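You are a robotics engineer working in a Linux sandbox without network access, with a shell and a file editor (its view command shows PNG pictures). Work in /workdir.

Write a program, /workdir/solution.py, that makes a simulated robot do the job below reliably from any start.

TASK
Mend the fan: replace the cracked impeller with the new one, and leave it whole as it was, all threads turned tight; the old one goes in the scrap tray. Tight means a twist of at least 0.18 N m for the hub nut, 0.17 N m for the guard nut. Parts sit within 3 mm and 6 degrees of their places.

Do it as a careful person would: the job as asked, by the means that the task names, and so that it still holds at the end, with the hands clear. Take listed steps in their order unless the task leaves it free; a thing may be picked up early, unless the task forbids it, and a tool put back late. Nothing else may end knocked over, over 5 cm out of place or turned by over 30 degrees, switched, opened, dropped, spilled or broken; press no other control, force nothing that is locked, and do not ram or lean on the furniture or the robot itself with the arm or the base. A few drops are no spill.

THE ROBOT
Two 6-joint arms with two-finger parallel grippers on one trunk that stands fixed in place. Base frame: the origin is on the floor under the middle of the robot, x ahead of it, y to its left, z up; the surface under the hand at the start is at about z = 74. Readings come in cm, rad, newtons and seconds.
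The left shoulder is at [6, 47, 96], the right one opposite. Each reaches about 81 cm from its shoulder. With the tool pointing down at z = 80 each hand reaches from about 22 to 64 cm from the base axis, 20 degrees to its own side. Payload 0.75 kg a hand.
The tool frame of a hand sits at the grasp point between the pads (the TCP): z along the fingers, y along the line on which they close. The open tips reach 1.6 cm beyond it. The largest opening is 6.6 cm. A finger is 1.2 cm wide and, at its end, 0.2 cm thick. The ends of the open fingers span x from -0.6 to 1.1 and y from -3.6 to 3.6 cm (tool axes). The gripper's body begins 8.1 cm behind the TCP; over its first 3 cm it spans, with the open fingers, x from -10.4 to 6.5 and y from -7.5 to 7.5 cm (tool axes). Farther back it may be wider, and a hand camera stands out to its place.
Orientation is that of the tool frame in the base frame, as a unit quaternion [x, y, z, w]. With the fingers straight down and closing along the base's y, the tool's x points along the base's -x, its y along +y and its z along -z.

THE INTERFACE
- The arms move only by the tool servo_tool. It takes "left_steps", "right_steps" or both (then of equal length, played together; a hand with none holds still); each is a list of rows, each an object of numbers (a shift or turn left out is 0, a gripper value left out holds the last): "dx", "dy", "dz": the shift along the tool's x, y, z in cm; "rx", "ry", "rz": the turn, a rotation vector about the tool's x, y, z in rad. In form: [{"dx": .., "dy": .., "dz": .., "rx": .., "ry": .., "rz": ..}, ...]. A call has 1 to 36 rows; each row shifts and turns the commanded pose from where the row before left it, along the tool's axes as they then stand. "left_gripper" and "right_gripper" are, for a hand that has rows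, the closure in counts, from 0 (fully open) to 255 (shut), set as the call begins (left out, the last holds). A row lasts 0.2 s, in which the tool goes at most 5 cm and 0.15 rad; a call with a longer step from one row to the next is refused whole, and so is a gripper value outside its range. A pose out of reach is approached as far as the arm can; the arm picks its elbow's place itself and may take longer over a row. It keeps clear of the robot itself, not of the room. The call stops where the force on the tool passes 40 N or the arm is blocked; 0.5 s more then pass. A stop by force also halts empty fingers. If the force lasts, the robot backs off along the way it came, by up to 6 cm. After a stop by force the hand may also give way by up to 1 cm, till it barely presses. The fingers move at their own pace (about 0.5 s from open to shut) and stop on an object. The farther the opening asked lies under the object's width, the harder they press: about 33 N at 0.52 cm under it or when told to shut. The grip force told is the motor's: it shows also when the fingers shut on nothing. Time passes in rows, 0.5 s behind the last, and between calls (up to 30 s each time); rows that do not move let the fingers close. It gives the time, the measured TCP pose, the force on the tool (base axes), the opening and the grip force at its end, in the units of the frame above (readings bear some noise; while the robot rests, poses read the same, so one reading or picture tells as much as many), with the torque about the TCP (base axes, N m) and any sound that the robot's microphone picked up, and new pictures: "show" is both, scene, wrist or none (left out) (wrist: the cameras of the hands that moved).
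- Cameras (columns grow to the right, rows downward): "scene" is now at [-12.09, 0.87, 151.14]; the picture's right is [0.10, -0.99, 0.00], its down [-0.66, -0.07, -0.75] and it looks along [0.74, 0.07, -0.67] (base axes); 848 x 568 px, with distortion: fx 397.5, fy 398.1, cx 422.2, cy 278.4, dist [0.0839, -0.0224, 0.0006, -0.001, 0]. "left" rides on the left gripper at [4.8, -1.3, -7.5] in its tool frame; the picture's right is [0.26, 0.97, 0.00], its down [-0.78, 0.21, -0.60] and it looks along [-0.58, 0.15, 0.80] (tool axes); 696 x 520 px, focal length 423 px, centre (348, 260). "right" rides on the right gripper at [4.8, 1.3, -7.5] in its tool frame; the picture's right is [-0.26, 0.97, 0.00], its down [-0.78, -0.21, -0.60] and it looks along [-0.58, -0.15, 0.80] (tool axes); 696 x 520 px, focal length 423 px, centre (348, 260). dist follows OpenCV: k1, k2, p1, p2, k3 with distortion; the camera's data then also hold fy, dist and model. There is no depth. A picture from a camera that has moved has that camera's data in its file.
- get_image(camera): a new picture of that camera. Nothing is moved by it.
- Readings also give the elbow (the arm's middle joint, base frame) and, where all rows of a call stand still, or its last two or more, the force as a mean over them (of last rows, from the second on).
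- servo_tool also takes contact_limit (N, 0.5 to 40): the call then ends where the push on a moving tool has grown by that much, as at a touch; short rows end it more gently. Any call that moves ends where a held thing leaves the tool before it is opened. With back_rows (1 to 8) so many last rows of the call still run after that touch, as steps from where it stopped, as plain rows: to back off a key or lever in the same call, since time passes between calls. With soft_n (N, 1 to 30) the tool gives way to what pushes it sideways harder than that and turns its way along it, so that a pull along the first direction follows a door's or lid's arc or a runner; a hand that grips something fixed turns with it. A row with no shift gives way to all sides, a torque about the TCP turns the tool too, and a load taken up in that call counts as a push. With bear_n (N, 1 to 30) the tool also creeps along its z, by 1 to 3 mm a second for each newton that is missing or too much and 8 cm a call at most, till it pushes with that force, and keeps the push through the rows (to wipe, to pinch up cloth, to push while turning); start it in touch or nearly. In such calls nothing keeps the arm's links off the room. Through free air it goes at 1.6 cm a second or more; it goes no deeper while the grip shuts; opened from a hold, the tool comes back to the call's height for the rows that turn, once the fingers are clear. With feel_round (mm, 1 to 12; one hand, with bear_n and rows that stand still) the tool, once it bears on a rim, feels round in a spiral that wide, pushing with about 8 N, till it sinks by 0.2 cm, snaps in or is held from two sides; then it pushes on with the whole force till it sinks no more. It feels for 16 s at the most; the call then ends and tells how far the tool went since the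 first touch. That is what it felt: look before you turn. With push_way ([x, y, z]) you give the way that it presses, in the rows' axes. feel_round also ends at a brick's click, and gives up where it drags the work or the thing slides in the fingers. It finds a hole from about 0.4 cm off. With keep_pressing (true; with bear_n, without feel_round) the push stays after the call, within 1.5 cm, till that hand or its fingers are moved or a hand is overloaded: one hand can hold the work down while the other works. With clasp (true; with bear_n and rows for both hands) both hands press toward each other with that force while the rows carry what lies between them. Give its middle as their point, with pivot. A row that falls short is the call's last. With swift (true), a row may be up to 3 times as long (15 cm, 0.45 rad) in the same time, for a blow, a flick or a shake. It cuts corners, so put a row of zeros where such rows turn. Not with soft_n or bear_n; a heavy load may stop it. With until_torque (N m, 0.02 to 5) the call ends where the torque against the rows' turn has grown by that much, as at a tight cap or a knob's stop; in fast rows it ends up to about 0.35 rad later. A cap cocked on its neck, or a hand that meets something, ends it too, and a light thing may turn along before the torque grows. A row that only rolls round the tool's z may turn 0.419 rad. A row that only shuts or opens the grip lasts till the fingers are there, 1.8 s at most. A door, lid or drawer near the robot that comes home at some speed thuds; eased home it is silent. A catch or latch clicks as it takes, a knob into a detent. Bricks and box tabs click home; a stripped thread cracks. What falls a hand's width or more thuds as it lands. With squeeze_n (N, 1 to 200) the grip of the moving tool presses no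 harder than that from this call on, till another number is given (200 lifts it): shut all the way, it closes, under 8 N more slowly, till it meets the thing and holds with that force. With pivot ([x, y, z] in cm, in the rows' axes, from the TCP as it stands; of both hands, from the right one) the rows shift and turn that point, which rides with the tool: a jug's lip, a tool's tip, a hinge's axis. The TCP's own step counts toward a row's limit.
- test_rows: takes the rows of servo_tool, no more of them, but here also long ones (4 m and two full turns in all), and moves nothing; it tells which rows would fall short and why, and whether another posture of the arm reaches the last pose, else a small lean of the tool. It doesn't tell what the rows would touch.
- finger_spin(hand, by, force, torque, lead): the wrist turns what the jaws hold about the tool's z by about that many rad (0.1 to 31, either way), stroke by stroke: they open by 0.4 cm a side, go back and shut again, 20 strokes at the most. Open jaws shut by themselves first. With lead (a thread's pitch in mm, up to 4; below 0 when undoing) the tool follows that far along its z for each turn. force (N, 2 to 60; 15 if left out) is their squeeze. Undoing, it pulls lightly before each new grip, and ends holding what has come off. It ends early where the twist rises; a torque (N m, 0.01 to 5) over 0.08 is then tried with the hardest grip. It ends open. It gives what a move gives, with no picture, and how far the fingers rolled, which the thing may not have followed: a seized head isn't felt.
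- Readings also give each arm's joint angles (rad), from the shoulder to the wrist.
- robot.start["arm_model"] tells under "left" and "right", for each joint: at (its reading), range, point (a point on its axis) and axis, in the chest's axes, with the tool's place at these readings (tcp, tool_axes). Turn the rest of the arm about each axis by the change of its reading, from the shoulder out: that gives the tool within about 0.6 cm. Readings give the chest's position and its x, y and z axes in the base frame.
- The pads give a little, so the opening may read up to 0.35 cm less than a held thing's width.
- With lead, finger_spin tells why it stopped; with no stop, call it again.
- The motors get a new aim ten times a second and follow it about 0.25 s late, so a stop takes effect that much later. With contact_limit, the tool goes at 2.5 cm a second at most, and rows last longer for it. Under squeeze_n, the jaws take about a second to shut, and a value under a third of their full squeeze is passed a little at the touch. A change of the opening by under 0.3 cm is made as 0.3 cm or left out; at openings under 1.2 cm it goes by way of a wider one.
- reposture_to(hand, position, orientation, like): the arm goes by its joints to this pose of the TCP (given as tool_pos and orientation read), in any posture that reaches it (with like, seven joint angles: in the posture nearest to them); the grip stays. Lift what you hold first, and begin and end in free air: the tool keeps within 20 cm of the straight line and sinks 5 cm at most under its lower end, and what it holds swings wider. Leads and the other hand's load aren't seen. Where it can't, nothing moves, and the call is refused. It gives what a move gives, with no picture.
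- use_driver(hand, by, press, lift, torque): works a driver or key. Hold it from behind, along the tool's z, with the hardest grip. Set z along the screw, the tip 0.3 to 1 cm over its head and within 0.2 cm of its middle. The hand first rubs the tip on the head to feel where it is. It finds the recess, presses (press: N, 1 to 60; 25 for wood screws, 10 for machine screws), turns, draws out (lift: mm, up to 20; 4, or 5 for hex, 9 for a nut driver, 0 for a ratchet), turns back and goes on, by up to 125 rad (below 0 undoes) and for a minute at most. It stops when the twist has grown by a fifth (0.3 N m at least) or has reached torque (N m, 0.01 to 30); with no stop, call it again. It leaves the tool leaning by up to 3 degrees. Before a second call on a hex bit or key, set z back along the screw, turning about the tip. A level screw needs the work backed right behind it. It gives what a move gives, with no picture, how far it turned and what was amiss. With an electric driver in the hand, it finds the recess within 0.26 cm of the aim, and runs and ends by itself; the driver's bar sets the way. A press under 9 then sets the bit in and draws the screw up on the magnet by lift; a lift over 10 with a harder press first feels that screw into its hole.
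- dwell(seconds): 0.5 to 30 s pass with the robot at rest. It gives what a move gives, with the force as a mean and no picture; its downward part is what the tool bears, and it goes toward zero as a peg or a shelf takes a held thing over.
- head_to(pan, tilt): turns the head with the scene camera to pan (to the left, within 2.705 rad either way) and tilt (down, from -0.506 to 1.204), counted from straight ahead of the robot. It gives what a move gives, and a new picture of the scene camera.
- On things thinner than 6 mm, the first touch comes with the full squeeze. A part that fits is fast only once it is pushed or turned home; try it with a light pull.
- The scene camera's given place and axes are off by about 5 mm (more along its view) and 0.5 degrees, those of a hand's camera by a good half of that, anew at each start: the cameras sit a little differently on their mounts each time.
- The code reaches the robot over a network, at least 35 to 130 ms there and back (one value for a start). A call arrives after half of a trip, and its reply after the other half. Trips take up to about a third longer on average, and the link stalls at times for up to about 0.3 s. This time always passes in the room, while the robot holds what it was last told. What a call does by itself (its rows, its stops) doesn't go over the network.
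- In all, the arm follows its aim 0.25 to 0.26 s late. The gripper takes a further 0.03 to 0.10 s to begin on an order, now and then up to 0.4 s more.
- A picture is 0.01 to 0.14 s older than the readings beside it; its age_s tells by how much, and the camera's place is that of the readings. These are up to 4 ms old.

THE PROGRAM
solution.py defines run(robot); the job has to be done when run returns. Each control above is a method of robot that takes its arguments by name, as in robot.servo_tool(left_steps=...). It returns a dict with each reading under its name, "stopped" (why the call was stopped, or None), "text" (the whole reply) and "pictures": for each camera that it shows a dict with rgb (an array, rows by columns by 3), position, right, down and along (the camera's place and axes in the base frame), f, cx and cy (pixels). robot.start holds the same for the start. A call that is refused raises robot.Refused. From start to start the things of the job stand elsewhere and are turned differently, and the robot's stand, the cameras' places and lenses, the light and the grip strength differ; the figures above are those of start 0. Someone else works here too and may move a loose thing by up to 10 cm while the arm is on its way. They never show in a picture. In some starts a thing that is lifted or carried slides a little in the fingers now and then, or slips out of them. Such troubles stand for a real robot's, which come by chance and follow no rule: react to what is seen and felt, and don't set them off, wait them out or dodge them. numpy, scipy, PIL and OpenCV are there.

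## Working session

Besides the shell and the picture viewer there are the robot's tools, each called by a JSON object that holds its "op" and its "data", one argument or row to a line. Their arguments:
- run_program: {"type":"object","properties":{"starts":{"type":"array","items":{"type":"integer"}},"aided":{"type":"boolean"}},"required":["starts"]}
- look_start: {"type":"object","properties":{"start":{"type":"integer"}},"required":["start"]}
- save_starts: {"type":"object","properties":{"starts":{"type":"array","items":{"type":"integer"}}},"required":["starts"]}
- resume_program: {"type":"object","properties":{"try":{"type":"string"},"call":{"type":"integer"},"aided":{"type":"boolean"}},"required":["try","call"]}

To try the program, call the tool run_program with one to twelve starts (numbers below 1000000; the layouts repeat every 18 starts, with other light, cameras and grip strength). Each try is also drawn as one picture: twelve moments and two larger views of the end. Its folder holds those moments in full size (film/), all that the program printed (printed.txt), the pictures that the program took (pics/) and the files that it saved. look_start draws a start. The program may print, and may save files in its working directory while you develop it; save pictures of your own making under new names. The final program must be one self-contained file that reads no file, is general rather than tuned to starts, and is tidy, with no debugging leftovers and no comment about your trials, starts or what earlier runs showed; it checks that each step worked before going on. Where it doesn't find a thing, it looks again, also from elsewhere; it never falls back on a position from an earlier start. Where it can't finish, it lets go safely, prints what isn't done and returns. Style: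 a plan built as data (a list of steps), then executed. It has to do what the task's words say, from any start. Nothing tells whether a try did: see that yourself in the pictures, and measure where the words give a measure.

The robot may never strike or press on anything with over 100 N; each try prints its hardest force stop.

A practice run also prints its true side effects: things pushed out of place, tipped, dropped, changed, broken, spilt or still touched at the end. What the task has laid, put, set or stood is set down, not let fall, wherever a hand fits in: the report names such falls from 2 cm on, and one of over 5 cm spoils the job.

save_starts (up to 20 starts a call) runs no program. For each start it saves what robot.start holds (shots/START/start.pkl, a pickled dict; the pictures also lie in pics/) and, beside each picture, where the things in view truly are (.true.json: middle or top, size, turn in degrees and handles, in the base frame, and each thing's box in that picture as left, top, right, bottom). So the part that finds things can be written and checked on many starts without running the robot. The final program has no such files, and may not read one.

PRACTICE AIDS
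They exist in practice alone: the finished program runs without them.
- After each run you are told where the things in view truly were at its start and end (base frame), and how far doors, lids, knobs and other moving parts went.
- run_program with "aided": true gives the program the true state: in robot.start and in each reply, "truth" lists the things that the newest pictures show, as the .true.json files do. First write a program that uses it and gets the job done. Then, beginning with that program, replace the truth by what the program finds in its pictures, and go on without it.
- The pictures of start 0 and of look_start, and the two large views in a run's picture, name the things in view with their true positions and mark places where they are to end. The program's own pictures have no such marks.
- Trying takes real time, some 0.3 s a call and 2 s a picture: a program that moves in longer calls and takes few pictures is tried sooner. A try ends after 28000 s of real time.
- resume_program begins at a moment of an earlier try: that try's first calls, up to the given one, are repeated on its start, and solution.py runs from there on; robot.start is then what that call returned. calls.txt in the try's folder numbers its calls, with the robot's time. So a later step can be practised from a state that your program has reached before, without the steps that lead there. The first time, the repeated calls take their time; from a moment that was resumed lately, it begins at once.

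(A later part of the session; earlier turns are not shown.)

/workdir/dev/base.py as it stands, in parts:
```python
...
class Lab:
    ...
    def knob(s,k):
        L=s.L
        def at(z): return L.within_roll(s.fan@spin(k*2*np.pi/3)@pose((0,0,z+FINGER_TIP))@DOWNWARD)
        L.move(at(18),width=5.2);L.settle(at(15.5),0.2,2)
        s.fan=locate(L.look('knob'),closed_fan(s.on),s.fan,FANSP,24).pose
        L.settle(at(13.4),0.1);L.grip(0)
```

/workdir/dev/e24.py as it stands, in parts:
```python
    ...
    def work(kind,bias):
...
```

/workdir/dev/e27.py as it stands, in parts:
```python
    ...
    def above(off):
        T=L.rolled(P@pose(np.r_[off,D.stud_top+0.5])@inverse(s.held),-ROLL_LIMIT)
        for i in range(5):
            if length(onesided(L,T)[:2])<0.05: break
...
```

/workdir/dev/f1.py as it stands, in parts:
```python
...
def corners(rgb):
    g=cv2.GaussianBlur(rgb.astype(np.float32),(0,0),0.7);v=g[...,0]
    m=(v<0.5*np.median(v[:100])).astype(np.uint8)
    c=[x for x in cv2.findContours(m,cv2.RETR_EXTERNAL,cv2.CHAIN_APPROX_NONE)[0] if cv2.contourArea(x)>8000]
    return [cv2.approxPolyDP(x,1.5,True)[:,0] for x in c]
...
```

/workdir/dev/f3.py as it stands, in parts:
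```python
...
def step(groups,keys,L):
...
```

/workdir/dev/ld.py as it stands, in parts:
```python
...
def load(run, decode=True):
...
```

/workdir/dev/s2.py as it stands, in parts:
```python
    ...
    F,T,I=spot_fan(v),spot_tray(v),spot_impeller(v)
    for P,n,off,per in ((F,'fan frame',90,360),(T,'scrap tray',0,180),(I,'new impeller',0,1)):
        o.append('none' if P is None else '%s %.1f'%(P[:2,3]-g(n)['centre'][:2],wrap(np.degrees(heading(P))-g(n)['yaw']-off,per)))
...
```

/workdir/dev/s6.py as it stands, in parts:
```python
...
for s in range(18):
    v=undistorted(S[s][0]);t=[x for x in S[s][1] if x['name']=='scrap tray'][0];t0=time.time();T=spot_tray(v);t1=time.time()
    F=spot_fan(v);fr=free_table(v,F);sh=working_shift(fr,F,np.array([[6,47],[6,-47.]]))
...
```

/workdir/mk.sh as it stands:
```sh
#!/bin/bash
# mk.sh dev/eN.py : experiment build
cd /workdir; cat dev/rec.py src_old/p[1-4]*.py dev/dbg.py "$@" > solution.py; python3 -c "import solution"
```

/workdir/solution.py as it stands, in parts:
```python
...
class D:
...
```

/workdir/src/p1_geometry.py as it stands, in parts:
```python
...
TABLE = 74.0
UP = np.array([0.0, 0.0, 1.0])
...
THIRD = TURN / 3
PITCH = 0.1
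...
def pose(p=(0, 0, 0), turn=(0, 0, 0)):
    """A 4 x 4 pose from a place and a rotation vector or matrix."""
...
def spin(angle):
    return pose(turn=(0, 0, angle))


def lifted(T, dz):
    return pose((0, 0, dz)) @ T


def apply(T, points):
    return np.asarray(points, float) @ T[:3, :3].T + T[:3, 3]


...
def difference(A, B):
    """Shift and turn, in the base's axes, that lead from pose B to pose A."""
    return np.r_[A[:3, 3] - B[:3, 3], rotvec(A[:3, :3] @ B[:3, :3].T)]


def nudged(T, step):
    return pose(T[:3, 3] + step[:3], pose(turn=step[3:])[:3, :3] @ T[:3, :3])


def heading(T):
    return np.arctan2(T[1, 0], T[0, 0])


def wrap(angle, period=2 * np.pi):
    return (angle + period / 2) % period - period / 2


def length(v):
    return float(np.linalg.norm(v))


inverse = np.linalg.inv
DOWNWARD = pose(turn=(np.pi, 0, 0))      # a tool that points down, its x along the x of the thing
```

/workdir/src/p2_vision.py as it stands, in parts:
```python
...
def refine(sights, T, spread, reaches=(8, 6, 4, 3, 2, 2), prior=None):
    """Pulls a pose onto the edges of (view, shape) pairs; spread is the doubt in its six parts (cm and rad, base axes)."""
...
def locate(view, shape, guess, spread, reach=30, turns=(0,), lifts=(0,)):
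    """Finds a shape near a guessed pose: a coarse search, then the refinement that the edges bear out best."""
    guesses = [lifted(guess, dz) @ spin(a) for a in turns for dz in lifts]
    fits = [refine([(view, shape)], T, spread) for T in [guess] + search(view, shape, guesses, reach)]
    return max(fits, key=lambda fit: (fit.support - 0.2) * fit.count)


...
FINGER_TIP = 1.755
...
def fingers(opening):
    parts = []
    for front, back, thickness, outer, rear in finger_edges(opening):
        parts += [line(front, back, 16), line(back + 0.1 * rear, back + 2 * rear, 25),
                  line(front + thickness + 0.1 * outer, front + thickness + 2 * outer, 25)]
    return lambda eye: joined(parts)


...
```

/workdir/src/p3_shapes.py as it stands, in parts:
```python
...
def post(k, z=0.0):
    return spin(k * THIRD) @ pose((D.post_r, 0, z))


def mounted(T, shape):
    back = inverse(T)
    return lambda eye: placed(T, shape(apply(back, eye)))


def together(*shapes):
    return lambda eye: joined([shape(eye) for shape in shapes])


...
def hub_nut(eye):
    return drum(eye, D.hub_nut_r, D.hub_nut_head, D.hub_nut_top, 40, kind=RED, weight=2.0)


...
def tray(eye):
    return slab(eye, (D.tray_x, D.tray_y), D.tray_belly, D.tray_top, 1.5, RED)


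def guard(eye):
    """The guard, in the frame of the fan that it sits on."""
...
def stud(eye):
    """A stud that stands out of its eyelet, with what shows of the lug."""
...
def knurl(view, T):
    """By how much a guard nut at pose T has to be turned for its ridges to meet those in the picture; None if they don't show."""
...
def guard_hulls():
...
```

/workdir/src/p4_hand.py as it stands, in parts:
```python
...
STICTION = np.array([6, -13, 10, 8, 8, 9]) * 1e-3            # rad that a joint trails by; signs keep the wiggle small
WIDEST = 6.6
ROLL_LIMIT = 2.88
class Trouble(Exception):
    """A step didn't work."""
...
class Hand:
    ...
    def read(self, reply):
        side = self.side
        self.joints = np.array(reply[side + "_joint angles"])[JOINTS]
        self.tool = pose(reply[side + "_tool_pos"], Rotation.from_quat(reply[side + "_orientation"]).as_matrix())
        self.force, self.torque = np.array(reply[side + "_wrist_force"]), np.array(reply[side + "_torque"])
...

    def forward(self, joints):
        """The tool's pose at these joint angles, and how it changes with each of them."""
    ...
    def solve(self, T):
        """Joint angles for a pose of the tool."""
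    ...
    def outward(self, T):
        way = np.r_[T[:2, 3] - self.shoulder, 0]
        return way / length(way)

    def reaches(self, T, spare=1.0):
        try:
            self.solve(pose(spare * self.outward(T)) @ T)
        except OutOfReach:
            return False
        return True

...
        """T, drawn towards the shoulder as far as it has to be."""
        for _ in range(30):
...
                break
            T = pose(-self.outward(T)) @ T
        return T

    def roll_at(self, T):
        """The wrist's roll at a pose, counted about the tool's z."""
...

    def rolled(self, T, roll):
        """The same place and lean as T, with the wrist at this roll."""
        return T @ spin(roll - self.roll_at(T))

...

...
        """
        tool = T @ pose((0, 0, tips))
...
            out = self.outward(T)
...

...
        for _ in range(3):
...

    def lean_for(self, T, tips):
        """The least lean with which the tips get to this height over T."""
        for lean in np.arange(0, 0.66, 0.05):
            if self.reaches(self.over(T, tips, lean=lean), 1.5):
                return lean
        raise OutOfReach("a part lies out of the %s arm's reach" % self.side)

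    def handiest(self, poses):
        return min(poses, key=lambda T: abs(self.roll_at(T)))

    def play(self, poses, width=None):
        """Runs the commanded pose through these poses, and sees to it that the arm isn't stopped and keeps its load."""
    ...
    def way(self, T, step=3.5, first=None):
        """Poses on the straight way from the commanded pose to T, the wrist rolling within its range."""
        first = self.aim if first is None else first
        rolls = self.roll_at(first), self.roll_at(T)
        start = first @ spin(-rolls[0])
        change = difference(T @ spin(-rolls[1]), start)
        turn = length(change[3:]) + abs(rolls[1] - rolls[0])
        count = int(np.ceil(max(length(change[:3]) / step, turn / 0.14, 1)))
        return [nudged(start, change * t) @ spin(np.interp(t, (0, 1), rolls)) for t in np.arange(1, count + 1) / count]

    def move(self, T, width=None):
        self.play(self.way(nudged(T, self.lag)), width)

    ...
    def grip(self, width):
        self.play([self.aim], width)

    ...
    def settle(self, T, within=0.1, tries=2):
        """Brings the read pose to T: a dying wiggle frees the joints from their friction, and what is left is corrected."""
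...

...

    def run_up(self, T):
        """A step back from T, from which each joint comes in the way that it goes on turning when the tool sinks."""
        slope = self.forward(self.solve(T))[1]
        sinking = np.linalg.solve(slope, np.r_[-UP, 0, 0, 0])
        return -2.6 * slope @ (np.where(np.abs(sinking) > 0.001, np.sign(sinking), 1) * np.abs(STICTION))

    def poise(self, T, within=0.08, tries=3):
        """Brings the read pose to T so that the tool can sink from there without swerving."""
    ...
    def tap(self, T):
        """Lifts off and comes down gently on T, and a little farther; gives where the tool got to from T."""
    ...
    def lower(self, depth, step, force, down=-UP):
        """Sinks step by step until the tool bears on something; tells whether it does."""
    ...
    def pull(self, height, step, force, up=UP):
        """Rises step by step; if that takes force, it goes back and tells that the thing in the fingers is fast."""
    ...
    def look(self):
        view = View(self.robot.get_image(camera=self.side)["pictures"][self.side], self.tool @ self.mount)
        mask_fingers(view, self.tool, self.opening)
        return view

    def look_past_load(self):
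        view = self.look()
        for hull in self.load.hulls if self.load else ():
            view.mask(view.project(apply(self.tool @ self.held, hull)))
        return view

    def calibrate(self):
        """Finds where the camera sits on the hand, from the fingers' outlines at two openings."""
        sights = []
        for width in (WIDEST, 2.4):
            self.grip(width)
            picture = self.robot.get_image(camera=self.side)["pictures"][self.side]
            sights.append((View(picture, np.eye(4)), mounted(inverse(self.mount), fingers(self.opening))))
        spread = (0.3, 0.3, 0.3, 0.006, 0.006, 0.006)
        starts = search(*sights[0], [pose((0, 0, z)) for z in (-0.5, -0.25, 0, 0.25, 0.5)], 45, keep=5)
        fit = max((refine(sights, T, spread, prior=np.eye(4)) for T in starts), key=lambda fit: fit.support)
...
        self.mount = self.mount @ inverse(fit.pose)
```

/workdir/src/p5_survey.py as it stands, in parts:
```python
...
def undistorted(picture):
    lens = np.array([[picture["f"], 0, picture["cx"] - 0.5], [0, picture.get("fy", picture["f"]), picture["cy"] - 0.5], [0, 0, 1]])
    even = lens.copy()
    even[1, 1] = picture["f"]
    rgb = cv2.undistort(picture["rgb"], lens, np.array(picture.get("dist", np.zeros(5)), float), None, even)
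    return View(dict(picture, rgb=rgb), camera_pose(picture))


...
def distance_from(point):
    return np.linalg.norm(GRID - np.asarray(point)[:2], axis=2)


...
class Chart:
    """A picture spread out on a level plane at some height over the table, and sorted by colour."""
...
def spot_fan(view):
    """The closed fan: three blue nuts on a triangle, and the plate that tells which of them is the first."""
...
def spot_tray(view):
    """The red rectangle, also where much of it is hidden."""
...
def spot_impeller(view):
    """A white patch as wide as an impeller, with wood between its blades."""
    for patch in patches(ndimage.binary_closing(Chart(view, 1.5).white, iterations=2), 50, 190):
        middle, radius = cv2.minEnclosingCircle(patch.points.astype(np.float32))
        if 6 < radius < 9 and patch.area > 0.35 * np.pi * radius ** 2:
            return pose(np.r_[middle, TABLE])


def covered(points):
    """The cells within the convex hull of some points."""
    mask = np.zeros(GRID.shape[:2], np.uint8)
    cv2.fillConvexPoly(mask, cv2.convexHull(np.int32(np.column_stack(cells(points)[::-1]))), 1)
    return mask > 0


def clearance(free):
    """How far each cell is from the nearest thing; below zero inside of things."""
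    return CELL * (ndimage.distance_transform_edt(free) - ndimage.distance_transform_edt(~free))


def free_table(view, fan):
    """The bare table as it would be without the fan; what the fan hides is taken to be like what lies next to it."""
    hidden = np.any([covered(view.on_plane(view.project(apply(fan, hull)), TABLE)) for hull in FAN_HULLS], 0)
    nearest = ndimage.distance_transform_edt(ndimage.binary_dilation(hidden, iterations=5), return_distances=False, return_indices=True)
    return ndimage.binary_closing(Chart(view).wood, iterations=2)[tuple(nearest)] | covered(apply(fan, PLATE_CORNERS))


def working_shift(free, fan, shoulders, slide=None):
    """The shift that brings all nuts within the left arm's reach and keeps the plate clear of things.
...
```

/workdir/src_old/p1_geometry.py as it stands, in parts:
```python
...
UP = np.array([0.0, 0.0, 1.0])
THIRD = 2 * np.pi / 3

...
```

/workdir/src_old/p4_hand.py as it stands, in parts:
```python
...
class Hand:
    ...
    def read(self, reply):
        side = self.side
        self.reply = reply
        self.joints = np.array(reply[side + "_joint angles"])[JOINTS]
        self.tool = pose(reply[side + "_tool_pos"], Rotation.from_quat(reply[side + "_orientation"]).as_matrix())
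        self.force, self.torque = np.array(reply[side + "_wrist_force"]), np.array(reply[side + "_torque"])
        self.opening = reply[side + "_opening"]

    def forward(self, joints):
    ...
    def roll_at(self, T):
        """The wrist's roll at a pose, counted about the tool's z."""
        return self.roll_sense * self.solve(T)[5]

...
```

```bash
cd /workdir && python3 - <<'EOF'
p='src/p4_hand.py'
s=open(p).read()
old=s[s.index("    def over(self"):s.index("    def lean_for")]
new='''    def over(self, T, tips, roll=None, lean=None):
        """The tool on the z axis of pose T with its tips at some height.

        It is turned like T, or has the wrist at a roll, or leans outward with the camera on top.
        """
        tool = T @ pose((0, 0, tips))
        if lean is not None:
            out = self.outward(T)
            tool = tool @ spin(np.arctan2(out[1], out[0]) + 0.35 - heading(T))
        tool = tool @ DOWNWARD @ pose(turn=(0, lean or 0, 0)) @ pose((0, 0, -FINGER_TIP))
        return tool if roll is None else self.rolled(tool, roll)

    def carrying(self, T, roll):
        """The tool's pose that puts its round load at T, turned so that the wrist is at this roll."""
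        for _ in range(3):
            T = T @ spin(self.roll_at(T @ inverse(self.held)) - roll)
        return T @ inverse(self.held)

'''
s=s.replace(old,new)
s=s.replace("return self.roll_sense * self.solve(T)[5]","return self.roll_sense * self.solve(self.within_reach(T, 0))[5]")
s=s.replace('''    def within_reach(self, T):
        """T, drawn towards the shoulder as far as it has to be."""
        for _ in range(30):
            if self.reaches(T):''','''    def within_reach(self, T, spare=1.0):
        """T, drawn towards the shoulder as far as it has to be."""
        for _ in range(30):
            if self.reaches(T, spare):''')
s=s.replace("abs(self.roll_at(self.within_reach(T))))","abs(self.roll_at(T)))").replace("[self.roll_at(self.within_reach(P)) for P in (first, T)]","self.roll_at(first), self.roll_at(T)")
s=s.replace('''        self.opening = reply[side + "_opening"]
''','''        self.opening, self.wrist = reply[side + "_opening"], self.roll_sense * self.joints[5]
''').replace("        self.reply = reply\n","")
s=s.replace('''    def run_up(self, T):''','''    def wiggle(self):
        slope = self.forward(self.joints)[1]
        self.play([nudged(self.aim, slope @ STICTION * 1.3 * (1 - 0.08 * i) * (-1) ** i) for i in range(10)] + [self.aim])

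    def run_up(self, T):''')
s=s.replace('''        self.mount = self.mount @ inverse(fit.pose)
        return fit
''','''        if fit.support < 0.8:
            raise Trouble("the %s camera doesn't show the fingers clearly" % self.side)
        self.mount = self.mount @ inverse(fit.pose)
''')
open(p,'w').write(s)
EOF
cat > src/p6_bench.py <<'EOF'
# ---------------------------------------------------------------- the bench: finding, taking and setting down

FAN_DOUBT = (1, 1, 1, 0.06, 0.06, 0.1)
NEAR_DOUBT = (0.5, 0.5, 0.5, 0.02, 0.02, 0.04)
PART_DOUBT = (0.6, 0.6, 0.6, 0.05, 0.05, 0.1)
NUT_DOUBT = (0.4, 0.4, 0.3, 0.001, 0.001, 0.001)
RESTS = {"left": (28, 52, 102), "right": (30, -38, 102)}
LOOKOUTS = {"left": [(40, 45, 100), (38, 22, 100), (52, 35, 100)], "right": [(38, -22, 100), (35, -3, 100)]}
TABLE_MIDDLE = np.array([45, 15, TABLE])
PAD_MIDDLE = pose((0.07, 0, 0))

# width: the opening that holds it; gape: the opening that goes round it; tips: their height over its foot in the grip
Kind = namedtuple("Kind", "shape hulls doubt width gape tips top radius")
GUARD_NUT = Kind(guard_nut, NUT_HULLS, NUT_DOUBT, 2.3, 3.2, 1.25, D.nut_top, 1.3)
HUB_NUT = Kind(hub_nut, HUB_NUT_HULLS, NUT_DOUBT, 2.8, 4.0, 1.1, D.hub_nut_top, 1.5)
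IMPELLER = Kind(impeller, IMPELLER_HULLS, PART_DOUBT, 4.28, 5.6, 2.9, D.hub_top, 7.5)
GUARD = Kind(loose_guard, guard_hulls(), PART_DOUBT, 3.78, 5.2, 3.26, D.knob_top - D.rim_top, 10.8)


class Part:
    """A part of the fan. Its seat is given in the fan's frame; a nut's angles are counted from there, anticlockwise."""

    def __init__(self, name, kind, seat, fitted=True, angle=0.0):
        self.__dict__.update(kind._asdict())
        self.name, self.kind, self.seat, self.fitted = name, kind, seat, fitted
        self.pose, self.astray = None, False
        self.angle = self.snug = angle                       # where it is turned to, and where it begins to bear

    @property
    def slack(self):
        return self.angle - self.snug

    @property
    def place(self):
        return self.seat @ pose((0, 0, PITCH * self.slack / TURN), (0, 0, self.angle))


def found(fit, what, least=0.5):
    if fit.support < least or fit.count < 8:
        raise Trouble("the %s doesn't show where it should be" % what)
    return fit.pose


class Bench:
    def __init__(self, robot):
        self.robot = robot
        self.left, self.right = Hand(robot, "left"), Hand(robot, "right")
        self.nuts = [Part("guard nut", GUARD_NUT, post(k, D.nut_seat), angle=-k * THIRD) for k in range(3)]
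        self.guard = Part("guard", GUARD, GUARD_SEAT)
        self.hub_nut = Part("hub nut", HUB_NUT, pose((0, 0, D.hub_seat)))
        self.old = Part("cracked impeller", IMPELLER, pose((0, 0, D.hub_foot)))
        self.new = Part("new impeller", IMPELLER, self.old.seat, fitted=False)
        self.parts = self.nuts + [self.guard, self.hub_nut, self.old, self.new]
        self.fan = self.home = self.tray = self.free = self.bearing = None
        self.skew = np.zeros(3)                              # from the head's chart to the left arm's readings
        self.spots = {}
        camera = robot.start["pictures"]["scene"]
        now, wanted = np.array(camera["along"]), TABLE_MIDDLE - camera["position"]
        self.gaze = np.array(robot.start["head pan, tilt"]) + [
            np.arctan2(wanted[1], wanted[0]) - np.arctan2(now[1], now[0]), np.arcsin(now[2]) - np.arcsin(wanted[2] / length(wanted))]

    # ---- looking about

    def travel(self, hand, T, width=None):
        floor = TABLE if self.fan is None else max(self.fan[2, 3], TABLE - 0.5)
        hand.travel(T, floor + (21.5 if hand.load is self.guard else 19.5), width)

    def rest(self, hand):
        T = hand.over(pose(RESTS[hand.side]), 0, 0.0)
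        if hand.load:
            T = hand.carrying(pose(np.r_[RESTS[hand.side][:2], TABLE + 20]), hand.wrist)
        if length(difference(T, nudged(hand.aim, -hand.lag))) > 0.1:
            self.travel(hand, T)

    def views(self):
        """Pictures of the table: from the head with the arms aside, then from the hands."""
        for hand in (self.right, self.left):
            self.rest(hand)
        for pan in (0, 0.2, -0.2):
            yield undistorted(self.robot.head_to(pan=float(self.gaze[0] + pan), tilt=float(self.gaze[1]))["pictures"]["scene"])
        for hand in (self.left, self.right):
            for place in [] if hand.load else LOOKOUTS[hand.side]:
                for roll in (0.0, 2.6):
                    self.travel(hand, hand.over(pose(place), 0, roll), WIDEST)
                    yield hand.look()
            self.rest(hand)

    def seek(self, spot, what):
        for view in self.views():
            T = spot(view)
            if T is not None:
                return view, T
        raise Trouble("the %s is nowhere to be seen" % what)

    # ---- the fan

    def fan_shape(self):
        if self.guard.fitted:
            return together(plate, guard, *(mounted(nut.place, guard_nut) if nut.fitted else mounted(post(k), eyelet)
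                                            for k, nut in enumerate(self.nuts)))
        if self.hub_nut.fitted:
            return together(frame, mounted(self.hub_nut.place, hub_nut))
        return together(frame, mounted(self.old.seat, hub)) if self.old.fitted or self.new.fitted else frame

    def sight_fan(self, hand, reach=30, doubt=FAN_DOUBT, turns=(0,), lifts=(0,)):
        view = hand.look_past_load()
        self.fan = found(locate(view, self.fan_shape(), self.fan, doubt, reach, turns, lifts), "fan")
        return view

    def spot_any_fan(self, view):
        if all(nut.fitted for nut in self.nuts):
            return spot_fan(view)
        level = pose(np.r_[self.fan[:2, 3], TABLE]) @ spin(heading(self.fan))
        reach = int(12 * view.f / length(level[:3, 3] - view.camera[:3, 3]))
        fit = locate(view, self.fan_shape(), level, (1, 1, 0.3, 0.01, 0.01, 0.1), reach, np.arange(-0.5, 0.51, 0.1))
        return fit.pose if fit.support > 0.45 and fit.count > 100 else None

    def find_fan(self, hand):
        """Looks at the whole fan from above, and about the table if it isn't there."""
        for last in (False, True):
            self.travel(hand, hand.over(pose(self.fan[:3, 3]), 26, 0.0), GUARD_NUT.gape)
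            try:
                return self.sight_fan(hand, 72, turns=(-0.08, 0, 0.08), lifts=(-1, 0, 1))
            except Trouble:
                if last:
                    raise
                self.fan = self.seek(self.spot_any_fan, "fan")[1]

    # ---- loose parts

    def sight(self, hand, part, reach=18, turns=(0,), lifts=(0,), doubt=None):
        """Looks at a part; a guard nut's ridges correct its angle."""
        view = hand.look()
        if part.fitted and part.kind is GUARD_NUT:
            self.fan = refine([(view, self.fan_shape())], self.fan, NEAR_DOUBT, (12, 8, 6, 4, 3, 2)).pose
            part.pose = pose(part.pose[:3, 3], (self.fan @ part.place)[:3, :3])
        fit = locate(view, part.shape, part.pose, doubt or part.doubt, reach, turns, lifts)
        part.astray = fit.support < 0.5 and not part.fitted
        part.pose = found(fit, part.name)
        if part.kind is GUARD_NUT:
            slip = knurl(view, part.pose) or 0.0
            part.pose = part.pose @ spin(slip)
            part.angle += slip * part.fitted

    def grasp(self, hand, part, tips, roll=None, lean=None):
        T = part.pose @ spin(self.bearing) if part is self.guard else part.pose
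        return hand.over(T, tips, roll, lean) @ PAD_MIDDLE

    def centre(self, hand, part, tips, within, roll=None, lean=None, there=False):
        """Brings the open fingers to the middle of a part, by sight."""
        for attempt in range(4):
            if attempt or not there:
                hand.settle(self.grasp(hand, part, tips, roll, lean), within)
            self.sight(hand, part)
            miss = difference(hand.tool, self.grasp(hand, part, tips, roll, lean))
            miss = max(length(miss[:2]), abs(miss[2]) / 1.5)
            if miss < within:
                return
        if miss > 0.4:
            raise Trouble("the fingers don't get to the middle of the %s" % part.name)

    def check_grip(self, hand, part):
        if abs(hand.opening - part.width) > 0.3:
            raise Trouble("the fingers didn't close on the %s" % part.name)

    def sight_load(self, hand):
        """Finds anew how the load sits in the fingers."""
        part, view = hand.load, hand.look()
        guess = hand.tool @ hand.held
        fit = refine([(view, part.shape)], guess, part.doubt)
        if fit.support < 0.6:
            fit = locate(view, part.shape, guess, part.doubt, 30)
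        T = found(fit, part.name + " in the fingers", 0.35)
        if part.kind is GUARD_NUT:
            T = T @ spin(knurl(view, T) or 0.0)
        hand.held = inverse(hand.tool) @ T

    def lift(self, hand, part, height, step, force):
        """Lifts the gripped part along its axis; tells whether it came."""
        hand.load, hand.held = part, inverse(hand.tool) @ pose(part.pose[:3, 3], part.pose[:3, :3])
        fitted, part.fitted = part.fitted, False
        if hand.pull(height, step, force, part.pose[:3, 2]):
            hand.load, part.fitted = None, fitted
            return False
        self.sight_load(hand)
        return True

    def pick(self, hand, part, roll=None, lean=None, height=3.0, step=1.0):
        """Takes a part that has just been seen from above."""
        self.centre(hand, part, part.top + 0.9, 0.2, roll, lean)
        self.centre(hand, part, part.tips, 0.12, roll, lean)
        hand.grip(0)
        self.check_grip(hand, part)
        if not self.lift(hand, part, height, step, 15):
            raise Trouble("the %s sticks" % part.name)

    def spot_part(self, view, part):
        if part.kind is IMPELLER:
            return spot_impeller(view)

    def fetch(self, hand, part, roll=None):
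        """Takes a part from the table."""
        if hand.load is part:
            return
        if part.astray:
            part.pose = self.seek(lambda view: self.spot_part(view, part), part.name)[1]
        lean = hand.lean_for(part.pose, part.top + 2) if part.kind is IMPELLER else None
        self.travel(hand, self.grasp(hand, part, part.top + 5, roll, lean), part.gape)
        turns = {IMPELLER.shape: np.arange(0, TURN / 5, 0.1), GUARD.shape: (-0.1, 0, 0.1)}.get(part.shape, (0,))
        self.sight(hand, part, 75, turns, (-1, 0, 1), (1, 1, 1) + part.doubt[3:])
        self.pick(hand, part, roll, lean)

    def parking_spot(self, part):
        """A clear place on the table within the left arm's easy reach; the guard's is kept free from the first."""
        if part is not self.guard and self.guard.fitted and self.guard not in self.spots:
            self.parking_spot(self.guard)
        fan = pose(-self.skew) @ self.fan
        free = self.free & ~covered(apply(fan, PLATE_CORNERS))
        for other, spot in self.spots.items():
            free &= (distance_from(spot) > other.radius) | (other is part)
        reach, apart = distance_from(self.left.shoulder - self.skew[:2]), distance_from(fan[:3, 3])
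        wanted = part.radius + (3 if part.radius > 5 else 6)
        cost = (3 * np.maximum(wanted - clearance(free), 0) + 5 * np.maximum(23.5 - apart, 0) + 0.05 * apart
                + 0.2 * np.maximum(np.abs(reach - 43) - 9, 0) + 5 * np.maximum(np.abs(reach - 42) - 14.5, 0))
        self.spots[part] = GRID[np.unravel_index(cost.argmin(), cost.shape)]
        return pose(np.r_[self.spots[part] + self.skew[:2], self.fan[2, 3]])

    def set_down(self, hand, T, roll):
        """Stands the load at T and lets go once it bears."""
        part = hand.load
        hand.move(hand.carrying(lifted(T, 2.5), roll))
        if not hand.lower(5.5, 0.3, 6):
            raise Trouble("the %s doesn't come to rest" % part.name)
        self.let_go(hand)

    def let_go(self, hand):
        part, hand.load = hand.load, None
        part.pose = hand.tool @ hand.held
        hand.grip(part.gape)
        hand.shift((0, 0, 3.5), 1)
        self.sight(hand, part, 30)

    def park(self, part):
        hand = self.left
        self.fetch(hand, part, None if part.radius > 5 else -2.8)
        roll = np.clip(hand.wrist, -2.8, 2.8)
        for _ in range(3):
            T = self.parking_spot(part)
            self.travel(hand, hand.carrying(lifted(T, 6), roll))
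            chart = Chart(hand.look_past_load())
            under = chart.seen & (distance_from(T[:3, 3]) < part.radius + 2)
            if (under & ~chart.wood).sum() <= 0.25 * under.sum():
                break
            self.free &= distance_from(self.spots[part]) > 3
        self.set_down(hand, T, roll)
EOF
cat > src/p7_job.py <<'EOF'
# ---------------------------------------------------------------- the job

DEGREE = np.pi / 180
THREAD = 6 * TURN - 3 * DEGREE       # from where a thread takes to where its nut bears
# A guard nut's neck has eight corners. Near the seat they catch on the spoke beside it unless the guard lies away from that nut,
# and one tight nut clamps the guard. So each nut is started at an angle that leaves its last corner behind before it bears.
CORNERS, START_ANGLE, CATCH_RANGE, SHORT_OF_SEAT = TURN / 8, 17 * DEGREE, 140 * DEGREE, 13 * DEGREE
TIGHT = 0.33                         # N m as read at the wrist, whose friction is part of the reading
ROCKING_SLIDE = 4.5


class Job(Bench):

    # ---- getting ready

    def calibrate(self):
        for hand in (self.right, self.left):
            self.rest(hand)
            hand.calibrate()

    def take_stock(self):
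        view, self.new.pose = self.seek(spot_impeller, "new impeller")
        self.tray = spot_tray(view)
        if self.tray is None:
            self.tray = self.seek(spot_tray, "scrap tray")[1]

    def make_room(self, rocking=None):
        """Draws the fan to where the arms reach it, with room for it to slide when the guard is rocked away from a nut."""
        view, seen = self.seek(spot_fan, "fan")
        self.fan, self.free = seen, free_table(view, seen)
        self.find_fan(self.left)
        self.skew = (self.fan - seen)[:3, 3]
        if length(self.skew[:2]) > 4:
            raise Trouble("the fan has been moved")
        self.home = self.fan if self.home is None else self.home
        slide = None if rocking is None else -ROCKING_SLIDE * (seen @ post(rocking))[:3, 0]
        shift = working_shift(self.free, seen, (self.left.shoulder - self.skew[:2], self.right.shoulder), slide)
        self.draw_fan(self.fan[:3, 3] + shift, 0.9)

    # ---- work at the guard's knob

    def straddle_knob(self, bearings, tips=13.4):
        hand = self.left
        bearing = min(bearings, key=lambda a: abs(hand.roll_at(hand.over(self.fan @ spin(a), tips))))
        self.travel(hand, hand.over(self.fan @ spin(bearing), 15.8), GUARD.gape)
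        self.sight_fan(hand, 45, turns=(-0.05, 0, 0.05))
        hand.settle(hand.over(self.fan @ spin(bearing), 15.0), 0.2)
        self.sight_fan(hand)
        hand.settle(hand.over(self.fan @ spin(bearing), tips), 0.12, 3)

    def grip_knob(self, bearings):
        """Grips the knob; gives a function that strains the arm against it, counted from where the knob has got to."""
        hand = self.left
        self.straddle_knob(bearings)
        hand.grip(0)
        self.check_grip(hand, self.guard)
        return hand.aim, hand.tool[:3, 3]

    def leave_knob(self, base, start):
        hand = self.left
        for _ in range(2):
            moved = (hand.tool[:3, 3] - start) * [1, 1, 0]
            hand.play(hand.way(pose(moved) @ base, 0.7))
        self.fan = pose(moved) @ self.fan
        hand.grip(GUARD.gape)
        hand.shift((0, 0, 3), 1.5)
        self.sight_fan(hand, 45, turns=(-0.1, -0.05, 0, 0.05, 0.1))

    def draw_fan(self, goal, within):
        hand = self.left
        for attempt in range(4):
            if length((goal - self.fan[:3, 3])[:2]) < within * (1 + attempt / 2):
                return
            base, start = self.grip_knob(np.arange(6) * TURN / 6)
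            by = goal - self.fan[:3, 3]
            for _ in range(30):
                moved = hand.tool[:3, 3] - start
                rest = (by - moved) * [1, 1, 0]
                if length(rest) < 0.3 or length(((hand.aim - base)[:3, 3] - moved)[:2]) > 5:
                    break
                hand.shift(rest * min(1, 1.8 / length(rest)) + UP * np.clip(0.03 * (hand.force[2] + 2), -0.3, 0.3), 0.6)
            self.leave_knob(base, start)
        raise Trouble("the fan doesn't slide")

    def rock_guard(self, k):
        """Walks the guard away from a nut that still clamps it."""
        hand = self.left
        base, start = self.grip_knob((k * THIRD, k * THIRD + np.pi))
        axes = (self.fan @ post(k))[:3, :3]
        for _ in range(3):
            away = axes[:, 0] @ (hand.tool[:3, 3] - start) - 2.5
            for side, up in ((0, 0), (1.2, 1.3), (0, 0), (-1.2, 1.3)):
                hand.play(hand.way(pose(axes @ (away, side, up)) @ base, 0.7))
                hand.grip(0)
        hand.play(hand.way(pose(axes @ (away, 0, 0)) @ base, 0.7))
        self.leave_knob(base, start)

    def push_guard(self, k):
        """Pushes the unclamped guard away from a nut, with one finger on its knob."""
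        hand = self.left
        self.straddle_knob((k * THIRD + np.pi / 2, k * THIRD - np.pi / 2), 13.5)
        base, start, away = hand.aim, hand.tool[:3, 3], -(self.fan @ post(k))[:3, 0]
        for push in np.arange(0.3, 2.8, 0.3):
            hand.play([pose(push * away) @ base])
            if (hand.tool[:3, 3] - start) @ away > 1.05:
                break
        hand.play([pose(push * share * away) @ base for share in (0.6, 0.3, 0.2)])
        hand.shift((0, 0, 4))

    # ---- turning nuts

    def grip_height(self, nut):
        """The tips stay over the guard's wires."""
        return max(nut.tips, 12.1 - nut.place[2, 3]) if nut.kind is GUARD_NUT else nut.tips

    def straddle(self, nut, roll):
        hand = self.left
        self.travel(hand, hand.over(self.fan @ nut.place, 4, roll), nut.gape)
        self.sight_fan(hand, 45, turns=(-0.05, 0, 0.05))
        nut.pose = self.fan @ nut.place
        self.centre(hand, nut, nut.top + 0.55, 0.2, roll)
        self.centre(hand, nut, self.grip_height(nut), 0.15, roll)

    def release(self, nut):
        self.left.grip(nut.gape)
        self.sight(self.left, nut)
        self.left.shift((0, 0, 3.5))

    def regrip(self, nut, roll):
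        hand = self.left
        rise = (self.grasp(hand, nut, self.grip_height(nut)) - hand.tool)[2, 3]
        hand.roll(roll, np.clip(rise, -0.1, 0.1), nut.gape)
        self.centre(hand, nut, self.grip_height(nut), 0.22, roll, there=True)

    def stroke(self, nut, by, shut=True):
        """Turns a nut anticlockwise by this much, following its thread; gives the twist against that."""
        hand, before = self.left, self.left.wrist
        hand.roll(hand.roll_at(hand.aim) - by, PITCH * by / TURN, 0 if shut else None)
        self.check_grip(hand, nut)
        by, twist = before - hand.wrist, -np.sign(by) * hand.torque[2]
        nut.angle += by
        nut.pose = nut.pose @ pose((0, 0, PITCH * by / TURN), (0, 0, by))
        return twist

    def creep(self, nut, goal, limit):
        """Turns a gripped nut to an angle in small steps, unless it stalls or the twist passes a limit; gives the greatest twist of late."""
        hand, sense = self.left, np.sign(goal - nut.angle)
        twists, stalled = [0.0], 0
        while sense * (goal - nut.angle) > DEGREE and twists[-1] < limit and stalled < 9:
            if sense * hand.wrist < 0.05 - ROLL_LIMIT:
                self.regrip(nut, sense * ROLL_LIMIT)
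                hand.grip(0)
            before = nut.angle
            careful = twists[-1] > 0.15 or abs(nut.slack) < 15 * DEGREE
            twists.append(self.stroke(nut, sense * min(0.06 if careful else 0.16, sense * (goal - nut.angle)), False))
            if max(twists[-2:]) > 0.22 and nut.kind is GUARD_NUT:     # the pads may slip: go by the ridges
                nut.angle = before + 0.6 * (nut.angle - before)
                self.sight(hand, nut)
            moves = sense * (nut.angle - before) > 0.02 and nut.kind is GUARD_NUT
            stalled = stalled + 1 if twists[-1] > 0.2 and not moves else 0
        return max(twists[-9:])

    def spin_to(self, nut, goal):
        """Turns a straddled nut, clear of its seat, to an angle by whole strokes; ends with it gripped."""
        hand, sense = self.left, np.sign(goal - nut.angle)
        while sense * (goal - nut.angle) > 10 * DEGREE:
            if ROLL_LIMIT + sense * hand.wrist < 0.3:
                self.regrip(nut, sense * ROLL_LIMIT)
            if self.stroke(nut, sense * min(sense * (goal - nut.angle), ROLL_LIMIT + sense * hand.roll_at(hand.aim))) > 0.3:
                raise Trouble("the %s turns hard" % nut.name)

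    def slacken(self, k):
        hand, nut = self.left, self.nuts[k]
        for _ in range(5):
            self.straddle(nut, ROLL_LIMIT)
            if nut.slack < CATCH_RANGE:
                hand.grip(0)
                self.creep(nut, nut.snug + CATCH_RANGE, np.inf)
            if nut.slack > CATCH_RANGE - 2 * DEGREE:
                self.spin_to(nut, nut.snug + 1.8 * TURN)
                return self.release(nut)
            self.release(nut)
            self.make_room(k)
            self.rock_guard(k)
        raise Trouble("a guard nut stays caught")

    def unscrew(self, nut):
        hand = self.left
        if not nut.fitted:
            return
        self.straddle(nut, ROLL_LIMIT)
        if nut.slack < 0.5:
            hand.grip(0)
            self.creep(nut, nut.snug + 0.5, np.inf)
        self.spin_to(nut, nut.snug + 6.3 * TURN)
        while nut.slack < 10 * TURN:
            if hand.opening > nut.width + 0.3:
                hand.grip(0)
            if self.lift(hand, nut, 2.4, 0.3, 6):
                return
            self.spin_to(nut, nut.angle + 1.9 * ROLL_LIMIT)
        raise Trouble("the %s doesn't come off" % nut.name)

    def take_off_nut(self, k):
        nut = self.hub_nut if k is None else self.nuts[k]
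        self.unscrew(nut)
        self.park(nut)

    # ---- guard and impellers off

    def take_off_guard(self):
        hand, part = self.left, self.guard
        if part.fitted:
            self.bearing = min(np.pi + np.arange(3) * THIRD, key=lambda a: abs(hand.roll_at(hand.over(self.fan @ spin(a), 15))))
            self.travel(hand, hand.over(self.fan @ spin(self.bearing), 17), part.gape)
            self.sight_fan(hand, 45, turns=(-0.05, 0, 0.05))
            part.pose = self.fan @ part.seat
            self.pick(hand, part, height=2.8, step=0.4)
        self.park(part)

    def sight_tray(self, view):
        T = spot_tray(view)
        if T is None:
            raise Trouble("the scrap tray doesn't show where it should be")
        return T

    def scrap_impeller(self):
        hand, part, fan = self.right, self.old, self.fan
        self.rest(self.left)
        if part.fitted:
            lean = hand.lean_for(fan, D.shaft_top + 3 + part.tips)
            self.tray = self.seek(spot_tray, "scrap tray")[1]
            self.travel(hand, hand.over(self.tray, 12, lean=lean), WIDEST)
            view = hand.look()
            self.tray = found(refine([(view, tray)], self.sight_tray(view), (1, 1, 1, 0.03, 0.03, 0.1), (16, 12, 8, 4, 3, 2)), "scrap tray")
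            try:
                self.travel(hand, hand.over(fan, 16, lean=lean), part.gape)
                view = self.sight_fan(hand, 90, turns=(-0.1, -0.05, 0, 0.05, 0.1), lifts=(-1, 0, 1))
                blade_fits = [refine([(view, impeller)], self.fan @ part.seat @ spin(a), (0.2, 0.2, 0.2, 0.005, 0.005, 0.1))
                              for a in np.arange(0, TURN / 5, 0.06)]
                part.pose = max(blade_fits, key=lambda fit: fit.support).pose
            finally:
                self.fan = fan
            self.pick(hand, part, lean=lean, height=7.2, step=0.8)
        self.fetch(hand, part)
        roll = hand.wrist
        self.travel(hand, hand.carrying(lifted(self.tray, 7), roll))
        self.sight_load(hand)
        seen = self.sight_tray(hand.look_past_load())
        if length((seen - self.tray)[:2, 3]) > 1.5:
            self.tray = pose(np.r_[seen[:2, 3], self.tray[2, 3]]) @ spin(heading(seen))
        hand.poise(hand.carrying(lifted(self.tray, 5), roll), 0.3)
        hand.lower(7.5, 0.3, 6)
        self.sight_load(hand)
        resting = inverse(self.tray) @ hand.tool @ hand.held
        if resting[2, 3] > D.tray_floor + 1.5 or resting[2, 2] < 0.98:
            raise Trouble("the cracked impeller doesn't get down into the tray")
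        self.let_go(hand)
        self.rest(hand)

    # ---- putting parts on

    def feel_for(self, T, hole, doubt, bite):
        """Taps about the tool's pose T, where a miss has left the best chance, until the load sinks onto its stud."""
        hand = self.left
        places = np.stack(np.meshgrid(*[np.linspace(-3, 3, 61) * doubt] * 2), -1)
        chance = np.exp(-(places ** 2).sum(2) / 2 / doubt ** 2)
        for _ in range(12):
            aim = places.reshape(-1, 2)[ndimage.gaussian_filter(chance, 8 * hole / doubt).argmax()]
            reached = aim + hand.tap(pose(np.r_[aim, 0]) @ T)[:2]
            if hand.force[2] < 3.5:
                hand.lower(bite + 0.3, max(0.1, bite / 5), 3, T[:3, :3] @ hand.held[:3, :3] @ -UP)
            if (hand.tool - T)[2, 3] < -bite:
                return
            chance *= 1 - 0.9 / (1 + (np.linalg.norm(places - reached, axis=2) / hole) ** 6)
        raise Trouble("the %s doesn't find its place" % hand.load.name)

    def push_home(self, part):
        """Lowers the load along its studs or shaft, lets go on its seat, and checks that it lies there."""
        hand, seat = self.left, self.fan @ part.seat
        for _ in range(4):
            hand.lower(6, 0.3, 4, -seat[:3, 2])
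            self.sight_load(hand)
            lying = inverse(seat) @ hand.tool @ hand.held
            if lying[2, 3] < 0.35 and lying[2, 2] > np.cos(0.045):
                self.let_go(hand)
                part.fitted = True
                del self.spots[part]
                return
            hand.wiggle()
        raise Trouble("the %s doesn't go home" % part.name)

    def fit_impeller(self):
        hand, part = self.left, self.new
        if part.fitted:
            return
        self.spots.setdefault(part, part.pose[:2, 3])
        if hand.load is not part:
            lean = hand.lean_for(part.pose, part.top + 2)
            self.travel(hand, hand.over(self.fan, 18, lean=lean), part.gape)
            self.sight_fan(hand, 60, turns=(-0.05, 0, 0.05))
            hand.poise(hand.over(self.fan, D.shaft_top + 1.2 + part.tips, lean=lean), 0.2)
            self.sight_fan(hand)
            self.fetch(hand, part)
        roll = hand.wrist

        def goal(height):
            return hand.carrying(self.fan @ pose((0, 0, D.shaft_top + height)), roll)

        self.travel(hand, goal(4))
        self.sight_load(hand)
        hand.poise(goal(1.2))
        self.sight_load(hand)
        self.sight_fan(hand, 18, (0.2, 0.2, 0.1, 0.004, 0.004, 0.02))
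        self.feel_for(goal(0.25), 0.12, 0.2, 0.9)
        self.push_home(part)

    def fit_guard(self):
        hand, part = self.left, self.guard
        if part.fitted:
            return
        if hand.load is not part:
            self.travel(hand, hand.over(self.fan @ spin(self.bearing), 17), part.gape)
            self.sight_fan(hand, 45, turns=(-0.05, 0, 0.05))
            hand.poise(hand.over(self.fan @ spin(self.bearing), 15), 0.2)
            self.sight_fan(hand)
            self.fetch(hand, part)

        def goal(height):
            return self.fan @ pose((0, 0, D.stud_top + height)) @ inverse(hand.held)

        self.travel(hand, goal(4))
        self.sight_load(hand)
        hand.poise(goal(0.9))
        self.sight_load(hand)
        self.sight_fan(hand, 18, (0.15, 0.15, 0.05, 0.003, 0.003, 0.01))
        self.feel_for(goal(0.25), 0.08, 0.13, 0.8)
        self.push_home(part)

    def start_thread(self, nut):
        """Sets a nut on its stud, gives it a turn, and tries with a pull whether the thread has taken."""
        hand, on_post = self.left, nut.kind is GUARD_NUT
        self.fetch(hand, nut, -2.8)
        top = nut.seat @ pose((0, 0, (D.stud_top if on_post else D.shaft_top) - nut.seat[2, 3]))
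        self.travel(hand, hand.carrying(self.fan @ top @ pose((0, 0, 5)), -2.8))
        self.sight_load(hand)
        self.sight_fan(hand, 45, turns=(-0.05, 0, 0.05))
        angle = heading(inverse(self.fan @ top) @ hand.carrying(self.fan @ top, -2.82) @ hand.held)
        angle -= (angle - START_ANGLE) % CORNERS * on_post

        def goal(height):
            return self.fan @ top @ pose((0, 0, height), (0, 0, angle)) @ inverse(hand.held)

        hand.poise(goal(3.5), 0.15)
        view = self.sight_fan(hand, 18, NEAR_DOUBT)
        if on_post:
            lug_fit = locate(view, stud, lifted(self.fan @ top, -D.stud_top), (0.15, 0.15, 0.001, 1e-4, 1e-4, 1e-4), 9)
            top = inverse(self.fan) @ lifted(lug_fit.pose, D.stud_top) if lug_fit.support > 0.4 else top
        hand.poise(goal(0.6))
        self.sight_load(hand)
        self.sight_fan(hand, 18, NEAR_DOUBT)
        # A touch beside the hole gives the height, and with it the depth that the picture left in doubt.
        self.aside = -self.aside
        T = goal(0)
        hand.poise(T @ pose((0, self.aside, -0.45)), 0.15)
        if not hand.lower(1.5, 0.1, 3):
            raise Trouble("the %s doesn't touch its stud" % nut.name)
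        ray = (T @ hand.mount)[:3, 3] - (T @ hand.held)[:3, 3]
        self.feel_for(pose(ray * (hand.tool - T)[2, 3] / ray[2]) @ T, 0.05, 0.1, 0.12)
        nut.pose = hand.tool @ hand.held
        nut.angle = heading(inverse(self.fan @ nut.seat) @ nut.pose)
        nut.snug = nut.angle - THREAD
        self.stroke(nut, hand.roll_at(hand.aim) - ROLL_LIMIT, False)
        if not hand.pull(2.1, 0.3, 6):
            raise Trouble("the thread of the %s hasn't taken" % nut.name)
        hand.load, nut.fitted = None, True
        del self.spots[nut]

    def screw_on(self, k):
        """Screws a nut on to short of where it can catch."""
        nut = self.hub_nut if k is None else self.nuts[k]
        if nut.fitted:
            self.straddle(nut, -ROLL_LIMIT)
        else:
            self.start_thread(nut)
        strokes = (nut.slack - CATCH_RANGE) // (2 * ROLL_LIMIT)
        self.spin_to(nut, nut.angle - max(strokes, 0) * 1.99 * ROLL_LIMIT)
        self.release(nut)

    def set_nut(self, nut, goal, limit):
        """Turns a nut that is near its seat to an angle or a twist; gives the twist."""
        self.straddle(nut, np.sign(goal - nut.angle) * ROLL_LIMIT)
        self.left.grip(0)
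        if goal < nut.snug + CATCH_RANGE < nut.angle:
            self.spin_to(nut, nut.snug + CATCH_RANGE)
        twist = self.creep(nut, goal, limit)
        self.release(nut)
        return twist

    def tighten_hub_nut(self):
        if self.set_nut(self.hub_nut, self.hub_nut.snug - TURN, TIGHT + 0.02) < TIGHT - 0.04:
            raise Trouble("the hub nut doesn't get tight")

    def tighten_guard_nuts(self):
        """All but one nut wait just short of their seats; the last goes home with the guard pushed away from it, and then they follow."""
        order = sorted(range(3), key=lambda k: self.awkward.index(k) if k in self.awkward else -1)
        for nut in self.nuts:
            if nut.slack < SHORT_OF_SEAT - 4 * DEGREE:
                self.set_nut(nut, nut.snug + SHORT_OF_SEAT, np.inf)
        for k in order:
            nut = self.nuts[k]
            if k == order[-1] or nut.slack > SHORT_OF_SEAT + 3 * DEGREE:
                self.push_guard(k)
                if k == order[-1]:
                    self.drive_home(k, True)
                elif self.set_nut(nut, nut.snug + SHORT_OF_SEAT, 0.27) > 0.27:
                    self.caught(k)
        for k in order[:-1]:
            self.drive_home(k, False)

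    def drive_home(self, k, guard_away):
        nut = self.nuts[k]
        twist = self.set_nut(nut, nut.snug - TURN, TIGHT)
        if twist < TIGHT - 0.06:
            raise Trouble("a guard nut doesn't get tight")
        if nut.slack < -25 * DEGREE:
            nut.snug = nut.angle + 10 * DEGREE
            if not guard_away:
                self.caught(k)
        if nut.slack > -4 * DEGREE:
            self.caught(k)

    def caught(self, k):
        nut = self.nuts[k]
        self.awkward = [other for other in self.awkward if other != k] + [k]
        self.set_nut(nut, max(nut.angle + 20 * DEGREE, nut.snug + SHORT_OF_SEAT), np.inf)
        raise Trouble("a guard nut caught before its seat")

    def put_fan_back(self):
        self.draw_fan(self.home[:3, 3], 1.5)
        if abs(wrap(heading(self.fan) - heading(self.home))) > 0.4:
            raise Trouble("the fan stands turned")

    def stand_clear(self):
        for hand in (self.right, self.left):
            self.rest(hand)

    # ---- carrying out the plan

    def back_off(self, failures):
        """Gets the hands free of the work. After a second failure the load is set down, for a fresh start."""
        for hand in (self.left, self.right):
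            if not hand.load and hand.opening < WIDEST - 1.2:
                hand.grip(hand.opening + 0.9)
            if hand.tool[2, 3] < TABLE + 19:
                hand.aim = hand.aim if hand.load else hand.aim
                hand.shift((0, 0, min(6, TABLE + 20 - hand.tool[2, 3])), 1)
        if self.left.load and failures > 1:
            self.park(self.left.load)
        if self.fan is not None and not self.left.load and not self.right.load:
            self.rest(self.right)
            self.find_fan(self.left)

    def attempt(self, step, *arguments):
        try:
            step(*arguments)
            return True
        except (Trouble, self.robot.Refused) as trouble:
            print("trouble:", trouble)
            return False

    def carry_out(self, plan):
        self.aside, self.awkward = 0.5, []
        for number, (text, step, *arguments) in enumerate(plan):
            for failures in range(1, 6):
                if self.attempt(step, self, *arguments):
                    break
                self.attempt(self.back_off, failures + 1 if failures == 5 else failures)
            else:
                self.attempt(self.stand_clear)
                print("not done:", "; ".join(text for text, *_ in plan[number:]))
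                return
        print("done: the fan is mended")


PLAN = [
    ("find the hand cameras' places", Job.calibrate),
    ("find the new impeller and the tray", Job.take_stock),
    ("draw the fan within reach", Job.make_room, 2),
    ("slacken the second guard nut", Job.slacken, 1),
    ("slacken the first guard nut", Job.slacken, 0),
    ("rock the guard away from the third nut", Job.rock_guard, 2),
    ("slacken the third guard nut", Job.slacken, 2),
    ("draw the fan between the arms", Job.make_room),
    *[("take off guard nut %d" % (k + 1), Job.take_off_nut, k) for k in range(3)],
    ("take off the guard", Job.take_off_guard),
    ("take off the hub nut", Job.take_off_nut, None),
    ("put the cracked impeller in the scrap tray", Job.scrap_impeller),
    ("fit the new impeller", Job.fit_impeller),
    ("screw on the hub nut", Job.screw_on, None),
    ("tighten the hub nut", Job.tighten_hub_nut),
    ("fit the guard", Job.fit_guard),
    *[("screw on guard nut %d" % (k + 1), Job.screw_on, k) for k in range(3)],
    ("tighten the guard nuts", Job.tighten_guard_nuts),
    ("put the fan back in its place", Job.put_fan_back),
    ("take the hands clear", Job.stand_clear),
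]


def run(robot):
    Job(robot).carry_out(PLAN)
EOF
sed -i 's/^THIRD = 2 \* np.pi \/ 3/TURN = 2 * np.pi\nTHIRD = TURN \/ 3\nPITCH = 0.1/' src/p1_geometry.py
sed -i 's#src/p\[1-4\]#src_old/p[1-4]#' mk.sh; sed -i "s/p\[1-5\]/p[1-9]/" dev/lab.py
```

```text
(no output)
```

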